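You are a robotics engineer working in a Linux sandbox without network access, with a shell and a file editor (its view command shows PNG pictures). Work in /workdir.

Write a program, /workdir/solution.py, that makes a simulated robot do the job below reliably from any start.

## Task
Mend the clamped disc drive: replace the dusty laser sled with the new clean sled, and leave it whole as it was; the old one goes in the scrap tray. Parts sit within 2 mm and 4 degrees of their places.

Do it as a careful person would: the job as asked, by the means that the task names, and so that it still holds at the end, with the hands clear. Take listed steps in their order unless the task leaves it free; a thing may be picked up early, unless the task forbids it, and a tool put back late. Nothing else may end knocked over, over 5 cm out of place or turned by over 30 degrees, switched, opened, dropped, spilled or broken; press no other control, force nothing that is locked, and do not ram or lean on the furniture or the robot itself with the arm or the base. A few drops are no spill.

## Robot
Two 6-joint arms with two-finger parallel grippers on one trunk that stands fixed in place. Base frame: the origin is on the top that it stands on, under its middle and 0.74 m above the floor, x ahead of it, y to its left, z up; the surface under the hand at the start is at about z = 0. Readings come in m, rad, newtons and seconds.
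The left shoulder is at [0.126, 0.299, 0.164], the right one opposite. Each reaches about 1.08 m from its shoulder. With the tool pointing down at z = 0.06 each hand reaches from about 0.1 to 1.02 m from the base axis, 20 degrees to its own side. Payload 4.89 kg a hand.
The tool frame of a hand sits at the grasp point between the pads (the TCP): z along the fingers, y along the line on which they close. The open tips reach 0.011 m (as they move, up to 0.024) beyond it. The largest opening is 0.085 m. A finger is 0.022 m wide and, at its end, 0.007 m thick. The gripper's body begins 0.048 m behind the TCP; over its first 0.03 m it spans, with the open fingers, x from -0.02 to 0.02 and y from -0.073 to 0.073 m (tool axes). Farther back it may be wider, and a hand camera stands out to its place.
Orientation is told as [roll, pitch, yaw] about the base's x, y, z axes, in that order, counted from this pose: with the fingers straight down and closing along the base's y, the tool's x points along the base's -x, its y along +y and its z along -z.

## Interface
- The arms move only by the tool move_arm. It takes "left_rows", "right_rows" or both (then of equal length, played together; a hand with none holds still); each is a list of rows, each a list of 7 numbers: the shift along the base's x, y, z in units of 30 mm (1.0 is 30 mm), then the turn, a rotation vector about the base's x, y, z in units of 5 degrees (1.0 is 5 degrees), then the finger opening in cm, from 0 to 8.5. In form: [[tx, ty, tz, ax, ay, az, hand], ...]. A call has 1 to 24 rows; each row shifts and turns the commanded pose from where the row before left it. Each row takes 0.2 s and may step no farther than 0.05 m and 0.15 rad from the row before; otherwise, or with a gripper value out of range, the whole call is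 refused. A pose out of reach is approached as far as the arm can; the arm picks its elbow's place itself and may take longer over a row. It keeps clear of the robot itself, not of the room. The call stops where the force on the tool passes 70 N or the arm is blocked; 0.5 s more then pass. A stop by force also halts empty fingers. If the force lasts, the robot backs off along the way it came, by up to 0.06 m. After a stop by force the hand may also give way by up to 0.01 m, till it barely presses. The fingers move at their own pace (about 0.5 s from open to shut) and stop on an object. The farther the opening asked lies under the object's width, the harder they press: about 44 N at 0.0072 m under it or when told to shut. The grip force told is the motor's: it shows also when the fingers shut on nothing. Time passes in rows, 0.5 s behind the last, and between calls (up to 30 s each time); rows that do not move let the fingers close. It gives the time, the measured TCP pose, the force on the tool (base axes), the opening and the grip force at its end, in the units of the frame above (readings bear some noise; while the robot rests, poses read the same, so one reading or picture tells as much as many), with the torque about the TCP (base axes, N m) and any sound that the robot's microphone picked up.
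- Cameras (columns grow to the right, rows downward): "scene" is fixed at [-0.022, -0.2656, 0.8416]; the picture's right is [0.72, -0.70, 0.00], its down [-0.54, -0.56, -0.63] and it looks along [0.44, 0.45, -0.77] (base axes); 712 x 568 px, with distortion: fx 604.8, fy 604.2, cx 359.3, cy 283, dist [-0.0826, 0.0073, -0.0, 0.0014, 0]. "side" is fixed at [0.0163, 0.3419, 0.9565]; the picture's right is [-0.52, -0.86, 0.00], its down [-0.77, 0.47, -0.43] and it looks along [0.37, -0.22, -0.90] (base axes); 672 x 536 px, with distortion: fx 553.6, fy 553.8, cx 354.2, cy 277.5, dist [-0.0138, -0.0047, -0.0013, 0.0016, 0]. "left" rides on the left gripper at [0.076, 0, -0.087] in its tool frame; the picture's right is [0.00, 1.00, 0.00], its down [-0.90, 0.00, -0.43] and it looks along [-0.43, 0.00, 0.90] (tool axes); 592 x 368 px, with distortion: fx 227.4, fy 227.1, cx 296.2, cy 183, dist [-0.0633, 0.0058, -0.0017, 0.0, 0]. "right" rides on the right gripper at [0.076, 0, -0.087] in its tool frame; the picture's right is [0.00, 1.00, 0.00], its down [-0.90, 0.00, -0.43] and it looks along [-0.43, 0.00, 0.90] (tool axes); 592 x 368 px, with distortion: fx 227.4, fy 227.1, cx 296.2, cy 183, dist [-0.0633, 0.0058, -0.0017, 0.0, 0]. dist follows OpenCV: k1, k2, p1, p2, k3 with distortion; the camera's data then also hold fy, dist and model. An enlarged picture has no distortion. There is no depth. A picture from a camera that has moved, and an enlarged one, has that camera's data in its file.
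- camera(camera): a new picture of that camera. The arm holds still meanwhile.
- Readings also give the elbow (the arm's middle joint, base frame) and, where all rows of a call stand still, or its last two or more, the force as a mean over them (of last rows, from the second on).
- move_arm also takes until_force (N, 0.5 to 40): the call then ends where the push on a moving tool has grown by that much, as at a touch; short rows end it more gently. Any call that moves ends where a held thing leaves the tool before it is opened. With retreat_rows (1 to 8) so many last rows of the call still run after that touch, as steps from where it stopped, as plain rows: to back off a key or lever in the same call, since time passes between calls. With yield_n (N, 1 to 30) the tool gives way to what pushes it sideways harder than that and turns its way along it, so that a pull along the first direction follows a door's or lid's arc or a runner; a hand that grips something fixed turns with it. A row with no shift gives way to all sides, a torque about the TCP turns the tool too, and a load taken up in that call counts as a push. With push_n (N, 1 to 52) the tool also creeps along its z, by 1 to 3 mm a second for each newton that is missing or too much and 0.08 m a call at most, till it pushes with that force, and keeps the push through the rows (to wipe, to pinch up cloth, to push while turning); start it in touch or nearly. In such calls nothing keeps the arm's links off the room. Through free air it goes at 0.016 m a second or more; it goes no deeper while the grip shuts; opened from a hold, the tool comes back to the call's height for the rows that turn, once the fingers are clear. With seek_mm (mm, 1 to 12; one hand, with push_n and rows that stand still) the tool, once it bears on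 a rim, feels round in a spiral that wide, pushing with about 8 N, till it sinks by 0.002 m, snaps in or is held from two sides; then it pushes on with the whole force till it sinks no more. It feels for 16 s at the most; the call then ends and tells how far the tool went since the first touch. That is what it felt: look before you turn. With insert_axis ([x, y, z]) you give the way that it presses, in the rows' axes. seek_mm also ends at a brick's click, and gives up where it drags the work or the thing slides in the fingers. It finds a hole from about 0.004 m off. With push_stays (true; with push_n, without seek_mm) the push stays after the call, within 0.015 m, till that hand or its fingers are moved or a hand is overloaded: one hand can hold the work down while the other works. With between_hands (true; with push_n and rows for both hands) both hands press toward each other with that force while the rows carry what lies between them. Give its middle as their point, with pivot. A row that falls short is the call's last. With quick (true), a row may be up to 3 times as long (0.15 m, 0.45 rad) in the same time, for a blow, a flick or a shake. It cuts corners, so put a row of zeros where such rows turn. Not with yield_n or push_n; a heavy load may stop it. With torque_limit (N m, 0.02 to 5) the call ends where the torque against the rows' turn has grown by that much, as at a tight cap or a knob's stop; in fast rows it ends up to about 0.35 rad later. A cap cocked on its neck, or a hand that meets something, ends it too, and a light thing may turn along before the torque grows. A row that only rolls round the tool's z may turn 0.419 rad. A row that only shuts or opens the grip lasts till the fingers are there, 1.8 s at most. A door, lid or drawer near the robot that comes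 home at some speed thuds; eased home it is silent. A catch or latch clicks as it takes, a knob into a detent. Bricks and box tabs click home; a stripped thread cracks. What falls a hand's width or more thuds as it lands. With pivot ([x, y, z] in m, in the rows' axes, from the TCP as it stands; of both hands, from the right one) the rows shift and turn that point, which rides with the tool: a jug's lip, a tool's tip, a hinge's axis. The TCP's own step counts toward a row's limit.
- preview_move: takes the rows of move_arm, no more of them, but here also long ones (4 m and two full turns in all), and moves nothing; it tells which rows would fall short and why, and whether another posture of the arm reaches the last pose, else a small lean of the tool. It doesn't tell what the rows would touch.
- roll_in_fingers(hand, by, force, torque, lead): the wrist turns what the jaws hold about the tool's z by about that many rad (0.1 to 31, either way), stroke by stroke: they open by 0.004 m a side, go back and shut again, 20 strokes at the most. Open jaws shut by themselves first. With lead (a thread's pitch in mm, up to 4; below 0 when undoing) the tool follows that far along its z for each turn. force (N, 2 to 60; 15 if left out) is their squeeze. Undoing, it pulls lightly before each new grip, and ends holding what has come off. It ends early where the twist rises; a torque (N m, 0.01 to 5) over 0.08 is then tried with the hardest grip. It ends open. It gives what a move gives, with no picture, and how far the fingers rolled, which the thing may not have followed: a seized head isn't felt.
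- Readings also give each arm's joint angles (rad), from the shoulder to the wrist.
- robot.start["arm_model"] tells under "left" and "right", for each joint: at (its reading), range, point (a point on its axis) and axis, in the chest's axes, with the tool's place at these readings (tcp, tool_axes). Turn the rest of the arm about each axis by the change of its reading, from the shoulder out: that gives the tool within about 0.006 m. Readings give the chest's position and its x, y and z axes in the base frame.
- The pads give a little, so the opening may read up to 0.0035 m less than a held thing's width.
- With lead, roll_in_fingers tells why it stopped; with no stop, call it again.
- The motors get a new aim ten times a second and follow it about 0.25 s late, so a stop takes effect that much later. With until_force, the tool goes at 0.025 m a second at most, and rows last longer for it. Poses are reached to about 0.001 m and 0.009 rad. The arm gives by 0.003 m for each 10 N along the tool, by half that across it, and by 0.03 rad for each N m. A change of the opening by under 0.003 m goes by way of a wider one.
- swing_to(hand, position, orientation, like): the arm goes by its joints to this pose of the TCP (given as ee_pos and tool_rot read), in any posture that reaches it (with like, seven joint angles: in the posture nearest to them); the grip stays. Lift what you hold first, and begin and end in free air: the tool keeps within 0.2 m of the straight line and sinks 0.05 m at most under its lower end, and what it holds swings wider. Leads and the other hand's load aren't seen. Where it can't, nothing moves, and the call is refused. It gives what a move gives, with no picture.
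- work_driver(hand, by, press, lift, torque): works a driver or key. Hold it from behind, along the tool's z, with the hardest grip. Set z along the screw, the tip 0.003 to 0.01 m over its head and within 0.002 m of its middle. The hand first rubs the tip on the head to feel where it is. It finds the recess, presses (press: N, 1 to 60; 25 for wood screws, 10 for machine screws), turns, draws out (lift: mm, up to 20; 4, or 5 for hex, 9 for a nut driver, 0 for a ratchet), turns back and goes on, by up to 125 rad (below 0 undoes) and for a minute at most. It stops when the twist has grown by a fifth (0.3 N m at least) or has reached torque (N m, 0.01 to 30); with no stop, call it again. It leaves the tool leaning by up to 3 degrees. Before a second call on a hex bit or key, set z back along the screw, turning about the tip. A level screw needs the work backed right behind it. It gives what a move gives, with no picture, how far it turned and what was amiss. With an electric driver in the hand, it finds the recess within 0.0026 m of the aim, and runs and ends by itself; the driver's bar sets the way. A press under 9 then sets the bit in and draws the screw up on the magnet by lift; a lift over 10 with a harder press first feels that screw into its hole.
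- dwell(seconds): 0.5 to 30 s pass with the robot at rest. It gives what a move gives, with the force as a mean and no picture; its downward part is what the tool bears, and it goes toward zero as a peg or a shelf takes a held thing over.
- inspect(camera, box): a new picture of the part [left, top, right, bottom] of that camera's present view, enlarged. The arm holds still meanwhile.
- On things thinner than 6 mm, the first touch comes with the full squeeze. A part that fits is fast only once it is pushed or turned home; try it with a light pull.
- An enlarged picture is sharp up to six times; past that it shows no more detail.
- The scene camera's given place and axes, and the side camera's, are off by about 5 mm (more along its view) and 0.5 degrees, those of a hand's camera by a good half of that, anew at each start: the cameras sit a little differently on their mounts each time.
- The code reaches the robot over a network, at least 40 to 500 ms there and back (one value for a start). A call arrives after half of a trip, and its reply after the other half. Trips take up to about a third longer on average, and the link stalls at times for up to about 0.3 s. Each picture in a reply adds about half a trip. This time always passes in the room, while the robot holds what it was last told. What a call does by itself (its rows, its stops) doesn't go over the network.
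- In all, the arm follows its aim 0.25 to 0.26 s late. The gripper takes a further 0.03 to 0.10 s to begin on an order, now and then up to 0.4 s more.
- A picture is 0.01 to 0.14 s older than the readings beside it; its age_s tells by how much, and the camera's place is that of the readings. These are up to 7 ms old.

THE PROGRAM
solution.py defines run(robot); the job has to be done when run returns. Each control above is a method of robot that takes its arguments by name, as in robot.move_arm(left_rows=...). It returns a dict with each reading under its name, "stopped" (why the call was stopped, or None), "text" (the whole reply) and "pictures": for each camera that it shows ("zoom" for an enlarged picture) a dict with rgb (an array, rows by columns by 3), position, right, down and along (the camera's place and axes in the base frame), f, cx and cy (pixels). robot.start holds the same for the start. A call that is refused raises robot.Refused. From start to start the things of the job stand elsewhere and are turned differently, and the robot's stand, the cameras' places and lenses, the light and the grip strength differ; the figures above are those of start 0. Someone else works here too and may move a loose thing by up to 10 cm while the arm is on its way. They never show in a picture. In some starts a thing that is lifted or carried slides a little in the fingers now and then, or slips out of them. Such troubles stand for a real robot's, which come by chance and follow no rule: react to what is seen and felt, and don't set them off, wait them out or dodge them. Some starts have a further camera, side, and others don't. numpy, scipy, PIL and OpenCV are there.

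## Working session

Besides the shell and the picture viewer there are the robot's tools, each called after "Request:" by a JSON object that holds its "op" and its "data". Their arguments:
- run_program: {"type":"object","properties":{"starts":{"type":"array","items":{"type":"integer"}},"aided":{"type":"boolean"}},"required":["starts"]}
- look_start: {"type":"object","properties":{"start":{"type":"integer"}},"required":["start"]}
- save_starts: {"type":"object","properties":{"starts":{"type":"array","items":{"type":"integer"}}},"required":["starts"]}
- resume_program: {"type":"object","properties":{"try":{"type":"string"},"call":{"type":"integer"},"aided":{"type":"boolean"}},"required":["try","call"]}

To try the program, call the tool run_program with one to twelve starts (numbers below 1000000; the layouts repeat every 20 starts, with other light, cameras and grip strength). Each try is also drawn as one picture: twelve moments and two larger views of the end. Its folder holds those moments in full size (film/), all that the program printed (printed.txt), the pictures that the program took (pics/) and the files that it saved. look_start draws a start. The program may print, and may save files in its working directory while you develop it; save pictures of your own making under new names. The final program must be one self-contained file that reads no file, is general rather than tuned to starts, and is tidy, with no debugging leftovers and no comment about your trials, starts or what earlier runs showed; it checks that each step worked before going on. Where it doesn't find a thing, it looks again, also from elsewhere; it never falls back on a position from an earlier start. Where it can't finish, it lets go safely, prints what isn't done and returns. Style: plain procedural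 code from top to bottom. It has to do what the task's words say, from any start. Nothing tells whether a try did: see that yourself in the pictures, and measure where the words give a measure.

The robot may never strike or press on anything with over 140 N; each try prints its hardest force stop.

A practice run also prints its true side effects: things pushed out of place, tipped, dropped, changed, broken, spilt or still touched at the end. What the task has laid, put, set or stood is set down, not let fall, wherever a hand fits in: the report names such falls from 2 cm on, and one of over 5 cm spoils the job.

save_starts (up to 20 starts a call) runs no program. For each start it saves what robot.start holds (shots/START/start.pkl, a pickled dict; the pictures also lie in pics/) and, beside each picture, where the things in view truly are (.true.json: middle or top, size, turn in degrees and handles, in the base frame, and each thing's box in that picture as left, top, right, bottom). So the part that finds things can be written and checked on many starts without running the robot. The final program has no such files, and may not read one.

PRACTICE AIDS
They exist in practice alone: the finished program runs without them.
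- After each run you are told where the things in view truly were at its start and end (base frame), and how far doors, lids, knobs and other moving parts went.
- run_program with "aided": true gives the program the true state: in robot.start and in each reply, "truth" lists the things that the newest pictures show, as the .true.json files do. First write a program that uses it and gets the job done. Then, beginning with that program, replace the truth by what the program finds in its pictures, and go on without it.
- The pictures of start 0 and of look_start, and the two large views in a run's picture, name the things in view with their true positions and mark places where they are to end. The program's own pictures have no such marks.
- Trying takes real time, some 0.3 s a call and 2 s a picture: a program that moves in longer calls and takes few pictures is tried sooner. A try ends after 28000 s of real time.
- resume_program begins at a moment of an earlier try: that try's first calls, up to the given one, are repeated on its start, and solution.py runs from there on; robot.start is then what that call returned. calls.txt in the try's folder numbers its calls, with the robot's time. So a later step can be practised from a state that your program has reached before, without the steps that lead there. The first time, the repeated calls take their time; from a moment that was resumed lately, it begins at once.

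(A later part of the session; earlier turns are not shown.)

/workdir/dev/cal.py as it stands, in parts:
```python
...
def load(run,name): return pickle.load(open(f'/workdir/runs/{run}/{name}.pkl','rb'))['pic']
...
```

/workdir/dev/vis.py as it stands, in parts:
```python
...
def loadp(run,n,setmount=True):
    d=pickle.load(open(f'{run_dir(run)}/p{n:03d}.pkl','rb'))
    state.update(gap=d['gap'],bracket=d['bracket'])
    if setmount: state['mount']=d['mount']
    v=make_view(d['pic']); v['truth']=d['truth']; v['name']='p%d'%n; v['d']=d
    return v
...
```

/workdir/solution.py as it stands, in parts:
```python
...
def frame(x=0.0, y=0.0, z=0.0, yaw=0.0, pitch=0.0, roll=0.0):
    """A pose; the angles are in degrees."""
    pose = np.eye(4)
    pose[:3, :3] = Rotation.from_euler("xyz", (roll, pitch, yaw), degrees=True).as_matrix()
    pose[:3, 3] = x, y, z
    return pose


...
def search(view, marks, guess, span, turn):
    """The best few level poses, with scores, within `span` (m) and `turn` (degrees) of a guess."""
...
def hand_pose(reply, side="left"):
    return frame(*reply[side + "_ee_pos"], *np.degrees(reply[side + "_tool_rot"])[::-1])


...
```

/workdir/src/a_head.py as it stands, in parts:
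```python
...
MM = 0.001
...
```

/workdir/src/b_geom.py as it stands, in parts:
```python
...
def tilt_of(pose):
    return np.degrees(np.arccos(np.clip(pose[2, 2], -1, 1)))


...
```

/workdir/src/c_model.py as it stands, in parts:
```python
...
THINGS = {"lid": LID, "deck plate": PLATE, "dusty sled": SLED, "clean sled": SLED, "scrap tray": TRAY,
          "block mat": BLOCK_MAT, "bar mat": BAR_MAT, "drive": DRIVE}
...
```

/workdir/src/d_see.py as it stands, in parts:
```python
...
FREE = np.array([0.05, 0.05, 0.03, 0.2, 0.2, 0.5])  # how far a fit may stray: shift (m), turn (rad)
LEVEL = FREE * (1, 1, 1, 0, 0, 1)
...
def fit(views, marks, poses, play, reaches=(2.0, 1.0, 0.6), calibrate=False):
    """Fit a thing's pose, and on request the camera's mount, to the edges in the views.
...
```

```bash
cd /workdir; cat dev/vis.py; ls dev shots; ls shots/8 shots/8/pics
```

```text
import pickle,sys,glob
for f in sorted(glob.glob('/workdir/src/*.py')): exec(open(f).read())
state.update(mount=np.eye(4),table=0.0,poses={})
def run_dir(r): return glob.glob('/workdir/runs/%03d_*'%r)[0] if isinstance(r,int) else r
def loadp(run,n,setmount=True):
    d=pickle.load(open(f'{run_dir(run)}/p{n:03d}.pkl','rb'))
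    state.update(gap=d['gap'],bracket=d['bracket'])
    if setmount: state['mount']=d['mount']
    v=make_view(d['pic']); v['truth']=d['truth']; v['name']='p%d'%n; v['d']=d
    return v
def overlay(v,marks,pose,sc=1,reach=0.6e-3):
    im=np.uint8(v['rgb'][:,:,::-1]).copy()
    c,_=cv2.findContours(v['free'],cv2.RETR_LIST,cv2.CHAIN_APPROX_NONE); cv2.drawContours(im,c,-1,(255,0,255),1)
    im=cv2.resize(im,None,fx=sc,fy=sc,interpolation=cv2.INTER_CUBIC)
    s=match_edges(v,marks,pose,reach) if marks is not None else None
    if s:
        for p,o in zip(project(v,carry(pose,s['marks'][:,:3]))[0],s['hit']): cv2.circle(im,tuple(np.int32(np.round((p+.5)*sc-.5))),1,(0,255,0) if o else (0,0,255),-1)
    cv2.putText(im,v['name'],(4,14),0,0.5,(0,255,255),1)
    return im
def tile(ims,cols,out='/tmp/m.png'):
    H=max(i.shape[0] for i in ims);W=max(i.shape[1] for i in ims); rows=(len(ims)+cols-1)//cols
    M=np.zeros((rows*H,cols*W,3),np.uint8)
    for k,i in enumerate(ims): M[k//cols*H:k//cols*H+i.shape[0],k%cols*W:k%cols*W+i.shape[1]]=i
    cv2.imwrite(out,M)
def ps(p): 
    e=Rotation.from_matrix(p[:3,:3]).as_euler('xyz',degrees=True)
    return '%.2f %.2f %.2f | %.2f %.2f %.2f'%(*(p[:3,3]*1e3),*e)
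dev:
ba.py
ba2.py
build.sh
cal.py
debug.py
e1.py
e2.py
e3.py
e4.py
e5.py
e6.py
e7.py
e8.py
e9.py
lib.py
m0.npy
m0_left.npy
m1.npy
mont.py
ov.py
ov0.png
ov1.png
ov2.png
ov2.py
ov3.png
pp.sh
t1.py
t2.py
t3.py
t4.py
t5.py
t6.py
t7.py
v1.py
v2.py
vis.py

shots:
0
1
10
11
12
13
14
15
16
17
18
19
2
3
4
5
6
7
8
9
shots/8:
pics
start.pkl

shots/8/pics:
000_left.json
000_left.png
000_left.true.json
000_right.json
000_right.png
000_right.true.json
000_scene.json
000_scene.png
000_scene.true.json
000_side.json
000_side.png
000_side.true.json
```

```bash
cd /workdir; cat src/*.py > solution.py; cat >> solution.py <<'EOF'

def run(robot):
    hand = hand_pose(robot.start)
    for x,y,pitch,yaw in [(0.314,0.395,0,0),(0.314,0.395,-2,0),(0.314,0.395,2,0),(0.314,0.395,0,90),(0.314,0.395,0,-90),(0.313,0.3,0,0),(0.313,0.3,2,0),(0.313,0.3,-2,0),(0.29,0.3,0,0),(0.27,0.3,0,0),(0.313,0.22,0,0),(0.263,0.22,0,0),(0.28,0.395,0,0),(0.33,0.395,-2,0),(0.263,0.37,0,0)]:
        goal=frame(x,y,0.07,yaw,pitch)
        d=(goal-hand)[:3,3]/0.03; t=Rotation.from_matrix(goal[:3,:3]@hand[:3,:3].T).as_rotvec(degrees=True)/5
        rows=[list(d)+list(t)+[4.2]]+[[0,0,-0.1,0,0,0,4.2]]*18
        r=robot.preview_move(left_rows=[[float(v) for v in q] for q in rows])
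        print(x,y,pitch,yaw,r['text'][:330].replace('\n',' | '))
EOF
python3 - <<'EOF'
import json
for s in range(20):
    t={}
    import glob
    for f in glob.glob(f'/workdir/shots/{s}/pics/*.true.json'):
        j=json.load(open(f))
        for e in (j if isinstance(j,list) else j.get('things',[])):
            t[e['name']]=e
    print(s,[(k[:10],t[k]['centre'][:2],t[k]['yaw']) for k in ('taped drive lid','clean sled','scrap tray') if k in t])
EOF
```

```text
0 [('taped driv', [0.356, 0.172], -90.0), ('clean sled', [0.347, -0.157], -115.0), ('scrap tray', [0.32, 0.345], -90.0)]
1 [('taped driv', [0.356, 0.222], -90.0), ('clean sled', [0.301, -0.122], -91.0), ('scrap tray', [0.32, 0.395], -90.0)]
2 [('taped driv', [0.356, 0.222], -90.0), ('clean sled', [0.337, -0.106], -92.0), ('scrap tray', [0.32, 0.395], -90.0)]
3 [('taped driv', [0.356, 0.222], -90.0), ('clean sled', [0.337, -0.107], -107.0), ('scrap tray', [0.32, 0.395], -90.0)]
4 [('taped driv', [0.356, 0.222], -90.0), ('clean sled', [0.299, -0.097], -92.0), ('scrap tray', [0.32, 0.395], -90.0)]
5 [('taped driv', [0.356, 0.322], -90.0), ('clean sled', [0.316, -0.042], -71.0), ('scrap tray', [0.32, 0.495], -90.0)]
6 [('taped driv', [0.356, 0.222], -90.0), ('clean sled', [0.3, -0.09], -90.0), ('scrap tray', [0.32, 0.395], -90.0)]
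7 [('taped driv', [0.356, 0.222], -90.0), ('clean sled', [0.318, -0.136], -115.0), ('scrap tray', [0.32, 0.395], -90.0)]
8 [('taped driv', [0.306, 0.372], -90.0), ('clean sled', [0.25, 0.06], -90.0), ('scrap tray', [0.303, 0.198], 67.0)]
9 [('taped driv', [0.356, 0.222], -90.0), ('clean sled', [0.342, -0.141], -80.0), ('scrap tray', [0.32, 0.395], -90.0)]
10 [('taped driv', [0.356, 0.172], -90.0), ('clean sled', [0.356, -0.18], -87.0)]
11 [('taped driv', [0.356, 0.222], -90.0), ('clean sled', [0.341, -0.119], -120.0), ('scrap tray', [0.32, 0.395], -90.0)]
12 [('taped driv', [0.356, 0.222], -90.0), ('clean sled', [0.355, -0.096], -86.0), ('scrap tray', [0.32, 0.395], -90.0)]
13 [('taped driv', [0.356, 0.222], -90.0), ('clean sled', [0.305, -0.141], -85.0), ('scrap tray', [0.32, 0.395], -90.0)]
14 [('taped driv', [0.356, 0.322], -90.0), ('clean sled', [0.339, -0.01], -84.0), ('scrap tray', [0.32, 0.495], -90.0)]
15 [('taped driv', [0.356, 0.172], -90.0), ('clean sled', [0.348, -0.146], -104.0), ('scrap tray', [0.32, 0.345], -90.0)]
16 [('taped driv', [0.356, 0.322], -90.0), ('clean sled', [0.335, -0.031], -72.0), ('scrap tray', [0.32, 0.495], -90.0)]
17 [('taped driv', [0.356, 0.222], -90.0), ('clean sled', [0.352, -0.108], -97.0), ('scrap tray', [0.32, 0.395], -90.0)]
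18 [('taped driv', [0.356, 0.222], -90.0), ('clean sled', [0.3, -0.09], -90.0), ('scrap tray', [0.32, 0.395], -90.0)]
19 [('taped driv', [0.356, 0.272], -90.0), ('clean sled', [0.347, -0.075], -80.0), ('scrap tray', [0.32, 0.445], -90.0)]
```

Request:
{"op": "run_program", "data": {"starts": [6], "aided": true}}

```text
start 6: the program ran to its end; ended at 5 s after 15 calls; force stops 0; side effects: none; picture: runs/013_start6/film.png
truly, at the start (base frame, m): clean sled middle [0.3, -0.09, 0.016], turned -90.0 degrees; taped drive lid middle [0.356, 0.222, 0.043], turned -90.0 degrees; drv scrap top [0.32, 0.395, 0.004], turned -90.0 degrees; leaflet middle [0.61, 0.103, 0.133], turned -88.0 degrees; scrap tray middle [0.32, 0.395, 0.013], turned -90.0 degrees
truly, at the end (base frame, m): clean sled middle [0.3, -0.09, 0.016], turned -90.0 degrees; taped drive lid middle [0.356, 0.222, 0.043], turned -90.0 degrees; drv scrap top [0.32, 0.395, 0.004], turned -90.0 degrees; leaflet middle [0.61, 0.103, 0.133], turned -88.0 degrees; scrap tray middle [0.32, 0.395, 0.013], turned -90.0 degrees
0.314 0.395 0 0 every row is in reach
0.314 0.395 -2 0 left hand would fall short: row 15, 16, 17, 18, 19 (row 15: the arm would meet the robot's body; short by 0.005 m and 0.0 rad; no clear posture reaches the last pose from here; it does with the tool turned by [-0.192, 0.192, 0.0] rad about the base axes)
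0.314 0.395 2 0 every row is in reach
0.314 0.395 0 90 every row is in reach
0.314 0.395 0 -90 every row is in reach
0.313 0.3 0 0 every row is in reach
0.313 0.3 2 0 every row is in reach
0.313 0.3 -2 0 every row is in reach
0.29 0.3 0 0 every row is in reach
0.27 0.3 0 0 left hand would fall short: row 14, 15, 16, 17, 18, 19 (row 14: the arm would meet the robot's body; short by 0.005 m and 0.0 rad; no clear posture reaches the last pose from here; it does with the tool turned by [-0.192, 0.192, 0.0] rad about the base axes)
0.313 0.22 0 0 every row is in reach
0.263 0.22 0 0 every row is in reach
0.28 0.395 0 0 left hand would fall short: row 7, 8, 9, 10, 11, 12, 13, 14, 15, 16, 17, 18, 19 (row 7: the arm would meet the robot's body; short by 0.004 m and 0.0 rad; no clear posture reaches the last pose from here; it does with the tool turned by [-0.192, 0.192, 0.0] rad about the base axes)
0.33 0.395 -2 0 every row is in reach
0.263 0.37 0 0 left hand would fall short: row 1, 2, 3, 4, 5, 6, 7, 8, 9, 10, 11, 12, 13, 14, 15, 16, 17, 18, 19 (row 1: the arm would meet the robot's body; short by 0.014 m and 0.0 rad; another posture of the arm reaches the last pose)
```

```bash
cd /workdir; cat src/*.py > solution.py; cat >> solution.py <<'EOF'

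def run(robot):
    import re
    hand = hand_pose(robot.start)
    for z,pitch,yaw in [(0.022,0,0),(0.022,0,90),(0.022,0,-90),(0.022,8,0),(0.022,-8,0),(0.05,0,0),(0.09,0,0),(0.2,0,0)]:
        out=[]
        for y in (-0.2,-0.1,0,0.1,0.2,0.25,0.3,0.35,0.4,0.45,0.5,0.55,0.6):
            goal=frame(0.39,y,z)@frame(pitch=pitch)@frame(yaw=yaw)
            d=(goal-hand)[:3,3]/0.03; t=Rotation.from_matrix(goal[:3,:3]@hand[:3,:3].T).as_rotvec(degrees=True)/5
            rows=[list(d)+list(t)+[4.2]]+[[-1/3,0,0,0,0,0,4.2]]*23
            r=robot.preview_move(left_rows=[[float(v) for v in q] for q in rows])
            m=re.search(r'short: row (\d+)',r['text'])
            out.append('%d'%(390-10*(int(m.group(1))-2)) if m else '-')
        print(z,pitch,yaw,' '.join(out))
    print({k:v for k,v in r.items() if k!='text'})
EOF
```

```text
(no output)
```

Request:
{"op": "run_program", "data": {"starts": [6], "aided": true}}

```text
start 6: the program ran to its end; ended at 33 s after 104 calls; force stops 0; side effects: none; picture: runs/014_start6/film.png
truly, at the start (base frame, m): clean sled middle [0.3, -0.09, 0.016], turned -90.0 degrees; taped drive lid middle [0.356, 0.222, 0.043], turned -90.0 degrees; drv scrap top [0.32, 0.395, 0.004], turned -90.0 degrees; leaflet middle [0.61, 0.103, 0.133], turned -88.0 degrees; scrap tray middle [0.32, 0.395, 0.013], turned -90.0 degrees
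truly, at the end (base frame, m): clean sled middle [0.3, -0.09, 0.016], turned -90.0 degrees; taped drive lid middle [0.356, 0.222, 0.043], turned -90.0 degrees; drv scrap top [0.32, 0.395, 0.004], turned -90.0 degrees; leaflet middle [0.61, 0.103, 0.133], turned -88.0 degrees; scrap tray middle [0.32, 0.395, 0.013], turned -90.0 degrees
0.022 0 0 400 400 400 - 190 250 280 310 320 310 300 280 240
0.022 0 90 400 400 400 - 190 250 290 310 310 310 300 280 240
0.022 0 -90 400 400 400 - 190 250 290 310 310 310 300 280 240
0.022 8 0 400 400 400 400 - 200 240 260 270 270 260 240 200
0.022 -8 0 400 400 400 - 230 290 330 350 350 350 340 320 280
0.05 0 0 400 400 400 400 - 220 260 280 290 290 280 250 200
0.09 0 0 400 400 400 400 - 210 250 270 270 260 250 230 170
0.2 0 0 400 400 400 - - - 170 220 240 250 240 210 -
{'stopped': None, 'every row is in reach': '', 'truth': [{'name': 'clean sled', 'centre': [0.3, -0.09, 0.016], 'size': [0.042, 0.024, 0.006], 'yaw': -90.0, 'tilt': 0, 'foot_top_z': [0.013, 0.019]}, {'name': 'taped drive lid', 'centre': [0.356, 0.222, 0.043], 'size': [0.132, 0.13, 0.023], 'yaw': -90.0, 'tilt': 0, 'foot_top_z': [0.031, 0.054]}, {'name': 'drv scrap', 'top': [0.32, 0.395, 0.004], 'size': [0.094, 0.124], 'yaw': -90.0}, {'name': 'leaflet', 'centre': [0.61, 0.103, 0.133], 'size': [0.42, 0.193, 0.265], 'yaw': -88.0, 'tilt': 0, 'foot_top_z': [0.0, 0.265]}, {'name': 'scrap tray', 'centre': [0.32, 0.395, 0.013], 'size': [0.1, 0.13, 0.025], 'yaw': -90.0, 'tilt': 0, 'foot_top_z': [0.0, 0.025]}], 'pictures': {}}
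```

```bash
cd /workdir; cat > dev/t8.py <<'EOF'
import re
exec(open('/workdir/dev/vis.py').read())
from collections import defaultdict
res=defaultdict(list)
for s in range(1,7):
    run='/workdir/runs/012_start%d'%s
    txt=open(run+'/printed.txt').read()
    m=re.search(r'CAL (\S+) (\S+) (\S+) \| \S+ \S+ (\S+)',txt); drive=frame(*[float(v)*MM for v in m.groups()[:3]],float(m.group(4)))
    for m in list(re.finditer(r'measure (lid|deck plate|dusty sled|clean sled) p(\d+) (\S+) (\S+) (\S+) \| (\S+) (\S+) (\S+)',txt))[1:]:
        name,n=m.group(1),int(m.group(2)); x,y,z,r,p,yw=map(float,m.groups()[2:])
        pose=frame(x*MM,y*MM,z*MM,yw,p,r); rel=inv(drive)@pose
        if norm(rel[:2,3])>0.045: continue
        vs=[loadp(run,n-1),loadp(run,n)]
        marks=THINGS[name]['marks']
        sing=[fit([v],marks,[pose],LEVEL,(1.0,0.6,0.6))[0] for v in vs]
        free=[fit([v],marks,[pose],FREE,(1.0,0.6,0.6))[0] for v in vs]
        print(s,name,n,'joint',np.round(rel[:3,3]*1e3,2),'level',[np.round((inv(drive)@q)[:3,3]*1e3,2).tolist() for q in sing],'free z',[round((inv(drive)@q)[2,3]*1e3,2) for q in free],'tilt',[round(tilt_of(q),1) for q in free])
        res[name.split()[-1]].append([rel[2,3],np.mean([(inv(drive)@q)[2,3] for q in sing]),np.mean([(inv(drive)@q)[2,3] for q in free])])
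for k,v in res.items(): print(k,np.mean(v,0)*1e3,np.std(v,0)*1e3)
EOF
python3 dev/t8.py
```

```text
1 lid 44 joint [-0.43  0.13  0.2 ] level [[0.32, 0.03, 0.41], [-0.42, 0.05, -0.17]] free z [np.float64(0.16), np.float64(-0.23)] tilt [np.float64(0.4), np.float64(0.1)]
1 deck plate 50 joint [-20.71   0.03  -3.08] level [[-20.07, 0.0, -2.99], [-20.72, 0.0, -3.17]] free z [np.float64(-3.06), np.float64(-3.38)] tilt [np.float64(0.5), np.float64(0.4)]
1 deck plate 52 joint [-20.62  -0.15  -3.11] level [[-20.25, -0.2, -3.0], [-20.73, -0.1, -2.93]] free z [np.float64(-3.32), np.float64(-3.13)] tilt [np.float64(0.6), np.float64(0.3)]
1 dusty sled 58 joint [-36.95   0.04  -5.4 ] level [[-36.46, -0.27, -4.43], [-37.12, 0.19, -4.75]] free z [np.float64(-4.46), np.float64(-4.58)] tilt [np.float64(0.1), np.float64(0.4)]
1 dusty sled 60 joint [-36.83  -0.25  -4.94] level [[-36.49, -0.38, -4.46], [-36.9, -0.2, -4.76]] free z [np.float64(-4.39), np.float64(-4.62)] tilt [np.float64(0.1), np.float64(0.3)]
1 clean sled 72 joint [-37.11   0.62  -4.61] level [[-36.77, 0.94, -5.8], [-36.95, 0.39, -5.51]] free z [np.float64(-5.68), np.float64(-5.17)] tilt [np.float64(0.3), np.float64(1.2)]
1 deck plate 78 joint [-20.96   0.1   -3.05] level [[-20.58, 0.07, -3.02], [-21.01, 0.08, -3.08]] free z [np.float64(-3.11), np.float64(-3.28)] tilt [np.float64(0.7), np.float64(0.3)]
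1 lid 90 joint [-0.33 -0.03  0.18] level [[0.08, -0.07, 0.42], [-0.37, -0.18, -0.43]] free z [np.float64(0.22), np.float64(-0.42)] tilt [np.float64(0.4), np.float64(0.2)]
2 lid 30 joint [0.14 0.13 0.11] level [[-0.19, 0.16, 0.02], [0.2, 0.18, 0.32]] free z [np.float64(-0.09), np.float64(0.13)] tilt [np.float64(0.2), np.float64(0.3)]
2 deck plate 36 joint [-20.27   0.26  -3.08] level [[-20.47, 0.25, -3.07], [-20.26, 0.3, -2.91]] free z [np.float64(-3.28), np.float64(-3.22)] tilt [np.float64(0.8), np.float64(0.6)]
2 deck plate 38 joint [-20.36   0.47  -3.54] level [[-20.59, 0.38, -3.29], [-20.45, 0.64, -2.96]] free z [np.float64(-3.48), np.float64(-3.25)] tilt [np.float64(0.9), np.float64(0.5)]
2 dusty sled 44 joint [-36.54   0.33  -5.02] level [[-36.86, 0.27, -4.74], [-36.57, 0.4, -4.73]] free z [np.float64(-4.81), np.float64(-4.77)] tilt [np.float64(0.2), np.float64(0.2)]
2 dusty sled 46 joint [-36.22   0.23  -5.35] level [[-36.57, 0.04, -4.65], [-36.3, 0.38, -4.71]] free z [np.float64(-4.56), np.float64(-4.72)] tilt [np.float64(0.3), np.float64(0.1)]
2 clean sled 58 joint [-37.32  -1.17  -4.61] level [[-36.9, -0.86, -5.6], [-37.26, -1.26, -4.97]] free z [np.float64(-5.39), np.float64(-4.98)] tilt [np.float64(0.5), np.float64(0.2)]
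2 clean sled 62 joint [-36.28   0.18  -5.76] level [[-36.36, 0.17, -5.74], [-36.29, 0.25, -5.41]] free z [np.float64(-5.54), np.float64(-5.25)] tilt [np.float64(0.5), np.float64(0.7)]
2 deck plate 68 joint [-21.38   0.3   -3.63] level [[-21.6, 0.22, -3.43], [-21.5, 0.49, -2.98]] free z [np.float64(-3.36), np.float64(-3.26)] tilt [np.float64(1.1), np.float64(0.5)]
2 lid 74 joint [ 0.33  0.12 -0.07] level [[-0.21, 0.09, -0.07], [0.36, 0.26, 0.3]] free z [np.float64(-0.15), np.float64(0.29)] tilt [np.float64(0.3), np.float64(0.1)]
3 lid 30 joint [-0.12  0.21  0.18] level [[-0.23, 0.23, 0.18], [0.04, 0.1, -0.15]] free z [np.float64(0.15), np.float64(-0.22)] tilt [np.float64(0.1), np.float64(0.2)]
3 deck plate 36 joint [-20.6    0.3   -2.92] level [[-20.75, 0.37, -3.2], [-20.48, 0.27, -3.0]] free z [np.float64(-3.46), np.float64(-3.34)] tilt [np.float64(0.8), np.float64(0.5)]
3 deck plate 38 joint [-20.23   0.11  -3.16] level [[-20.59, 0.06, -2.92], [-20.22, 0.15, -3.0]] free z [np.float64(-3.28), np.float64(-3.24)] tilt [np.float64(0.8), np.float64(0.5)]
3 dusty sled 44 joint [-36.38   0.19  -5.4 ] level [[-36.6, -0.04, -4.52], [-36.59, 0.36, -4.65]] free z [np.float64(-4.57), np.float64(-4.57)] tilt [np.float64(0.1), np.float64(0.2)]
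3 dusty sled 46 joint [-36.33   0.33  -5.11] level [[-36.85, 0.19, -4.6], [-36.41, 0.43, -4.61]] free z [np.float64(-4.73), np.float64(-4.55)] tilt [np.float64(0.2), np.float64(0.1)]
3 clean sled 58 joint [-36.81  -0.66  -4.66] level [[-36.61, -0.42, -5.56], [-36.69, -0.77, -5.22]] free z [np.float64(-5.45), np.float64(-5.05)] tilt [np.float64(0.4), np.float64(1.2)]
3 deck plate 64 joint [-21.48   0.31  -3.02] level [[-21.62, 0.31, -3.13], [-21.46, 0.34, -2.88]] free z [np.float64(-3.23), np.float64(-3.22)] tilt [np.float64(0.8), np.float64(0.5)]
3 lid 70 joint [0.35 0.09 0.01] level [[-0.24, 0.01, 0.26], [0.39, 0.14, 0.09]] free z [np.float64(0.14), np.float64(0.03)] tilt [np.float64(0.2), np.float64(0.2)]
4 lid 30 joint [ 0.22 -0.12 -0.12] level [[-0.06, -0.22, 0.1], [0.3, -0.07, -0.04]] free z [np.float64(0.08), np.float64(-0.12)] tilt [np.float64(0.0), np.float64(0.2)]
4 deck plate 36 joint [-20.5    0.04  -3.02] level [[-20.74, 0.05, -3.03], [-20.46, 0.04, -2.98]] free z [np.float64(-3.44), np.float64(-3.32)] tilt [np.float64(0.8), np.float64(0.6)]
4 deck plate 38 joint [-20.24   0.14  -3.01] level [[-20.27, 0.21, -3.29], [-20.15, 0.1, -3.15]] free z [np.float64(-3.8), np.float64(-3.53)] tilt [np.float64(0.8), np.float64(0.6)]
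4 dusty sled 44 joint [-36.28   0.1   -5.36] level [[-36.6, -0.08, -4.62], [-36.34, 0.23, -4.75]] free z [np.float64(-4.55), np.float64(-4.62)] tilt [np.float64(0.3), np.float64(0.3)]
4 dusty sled 46 joint [-36.3    0.11  -5.51] level [[-36.83, -0.08, -4.89], [-36.41, 0.28, -4.8]] free z [np.float64(-4.8), np.float64(-4.64)] tilt [np.float64(0.3), np.float64(0.5)]
4 clean sled 58 joint [-36.66   0.9   -5.22] level [[-36.49, 1.18, -6.19], [-36.55, 0.79, -5.67]] free z [np.float64(-6.11), np.float64(-5.3)] tilt [np.float64(0.2), np.float64(1.4)]
4 deck plate 64 joint [-19.79  -1.11  -3.23] level [[-20.13, -1.09, -3.41], [-19.83, -1.04, -2.92]] free z [np.float64(-3.61), np.float64(-3.35)] tilt [np.float64(0.7), np.float64(0.7)]
4 lid 70 joint [ 0.11 -0.1   0.25] level [[0.02, 0.02, 0.03], [0.19, -0.17, 0.1]] free z [np.float64(0.03), np.float64(0.05)] tilt [np.float64(0.0), np.float64(0.1)]
5 lid 30 joint [-0.06  0.06 -0.08] level [[-0.09, -0.09, 0.23], [-0.07, 0.12, -0.04]] free z [np.float64(0.15), np.float64(-0.19)] tilt [np.float64(0.2), np.float64(0.2)]
5 deck plate 36 joint [-20.41   0.18  -3.36] level [[-20.43, 0.1, -3.09], [-20.55, 0.32, -2.96]] free z [np.float64(-3.43), np.float64(-3.34)] tilt [np.float64(0.8), np.float64(0.6)]
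5 deck plate 38 joint [-20.4    0.16  -3.08] level [[-20.37, 0.13, -2.94], [-20.49, 0.21, -2.95]] free z [np.float64(-3.28), np.float64(-3.37)] tilt [np.float64(0.7), np.float64(0.7)]
5 dusty sled 44 joint [-36.65   0.09  -5.17] level [[-36.78, -0.14, -4.26], [-36.81, 0.23, -4.66]] free z [np.float64(-4.08), np.float64(-4.54)] tilt [np.float64(0.5), np.float64(0.2)]
5 dusty sled 46 joint [-36.42   0.12  -5.31] level [[-36.68, -0.09, -4.38], [-36.59, 0.31, -4.6]] free z [np.float64(-4.1), np.float64(-4.43)] tilt [np.float64(0.5), np.float64(0.4)]
5 clean sled 58 joint [-36.82   0.74  -5.68] level [[-36.44, 0.93, -6.36], [-36.84, 0.71, -5.82]] free z [np.float64(-6.11), np.float64(-5.39)] tilt [np.float64(0.8), np.float64(1.2)]
5 deck plate 64 joint [-20.31  -0.54  -2.91] level [[-19.89, -0.53, -3.0], [-20.4, -0.53, -2.86]] free z [np.float64(-3.44), np.float64(-3.27)] tilt [np.float64(0.9), np.float64(0.6)]
5 lid 70 joint [-0.19 -0.    0.24] level [[-0.22, 0.02, 0.3], [-0.17, -0.08, -0.01]] free z [np.float64(0.26), np.float64(-0.14)] tilt [np.float64(0.1), np.float64(0.3)]
6 lid 30 joint [ 0.07  0.08 -0.02] level [[0.2, -0.05, 0.3], [-0.05, 0.08, -0.12]] free z [np.float64(0.21), np.float64(-0.19)] tilt [np.float64(0.2), np.float64(0.1)]
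6 deck plate 36 joint [-20.4    0.22  -3.19] level [[-20.44, 0.21, -3.22], [-20.41, 0.26, -3.06]] free z [np.float64(-3.74), np.float64(-3.42)] tilt [np.float64(0.9), np.float64(0.6)]
6 deck plate 38 joint [-20.19   0.1   -3.51] level [[-20.49, -0.03, -2.99], [-20.32, 0.26, -2.96]] free z [np.float64(-3.78), np.float64(-3.38)] tilt [np.float64(1.1), np.float64(0.6)]
6 dusty sled 43 joint [-3.631e+01  3.000e-02 -5.230e+00] level [[-36.49, -0.11, -4.59], [-36.41, 0.16, -4.73]] free z [np.float64(-4.56), np.float64(-4.57)] tilt [np.float64(0.2), np.float64(0.4)]
6 dusty sled 45 joint [-36.59   0.04  -5.09] level [[-36.56, -0.09, -4.48], [-36.77, 0.16, -4.68]] free z [np.float64(-4.42), np.float64(-4.53)] tilt [np.float64(0.1), np.float64(0.3)]
6 clean sled 59 joint [-36.41   0.52  -5.64] level [[-36.15, 0.72, -6.5], [-36.39, 0.44, -5.97]] free z [np.float64(-6.37), np.float64(-5.58)] tilt [np.float64(0.4), np.float64(1.2)]
6 deck plate 71 joint [-20.2   -0.95  -2.84] level [[-20.1, -0.91, -3.07], [-20.26, -0.93, -2.75]] free z [np.float64(-3.48), np.float64(-3.14)] tilt [np.float64(0.8), np.float64(0.6)]
6 lid 77 joint [ 0.26  0.04 -0.02] level [[0.29, 0.0, 0.14], [0.25, 0.01, -0.16]] free z [np.float64(0.06), np.float64(-0.28)] tilt [np.float64(0.1), np.float64(0.2)]
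lid [ 0.07166667  0.08334786 -0.00190514] [0.12973263 0.06321022 0.059583  ]
plate [-3.15222222 -3.04401899 -3.36095043] [0.21737207 0.0934461  0.13363614]
sled [-5.21421053 -5.03650781 -4.90884527] [0.33088901 0.57732115 0.51213886]
```

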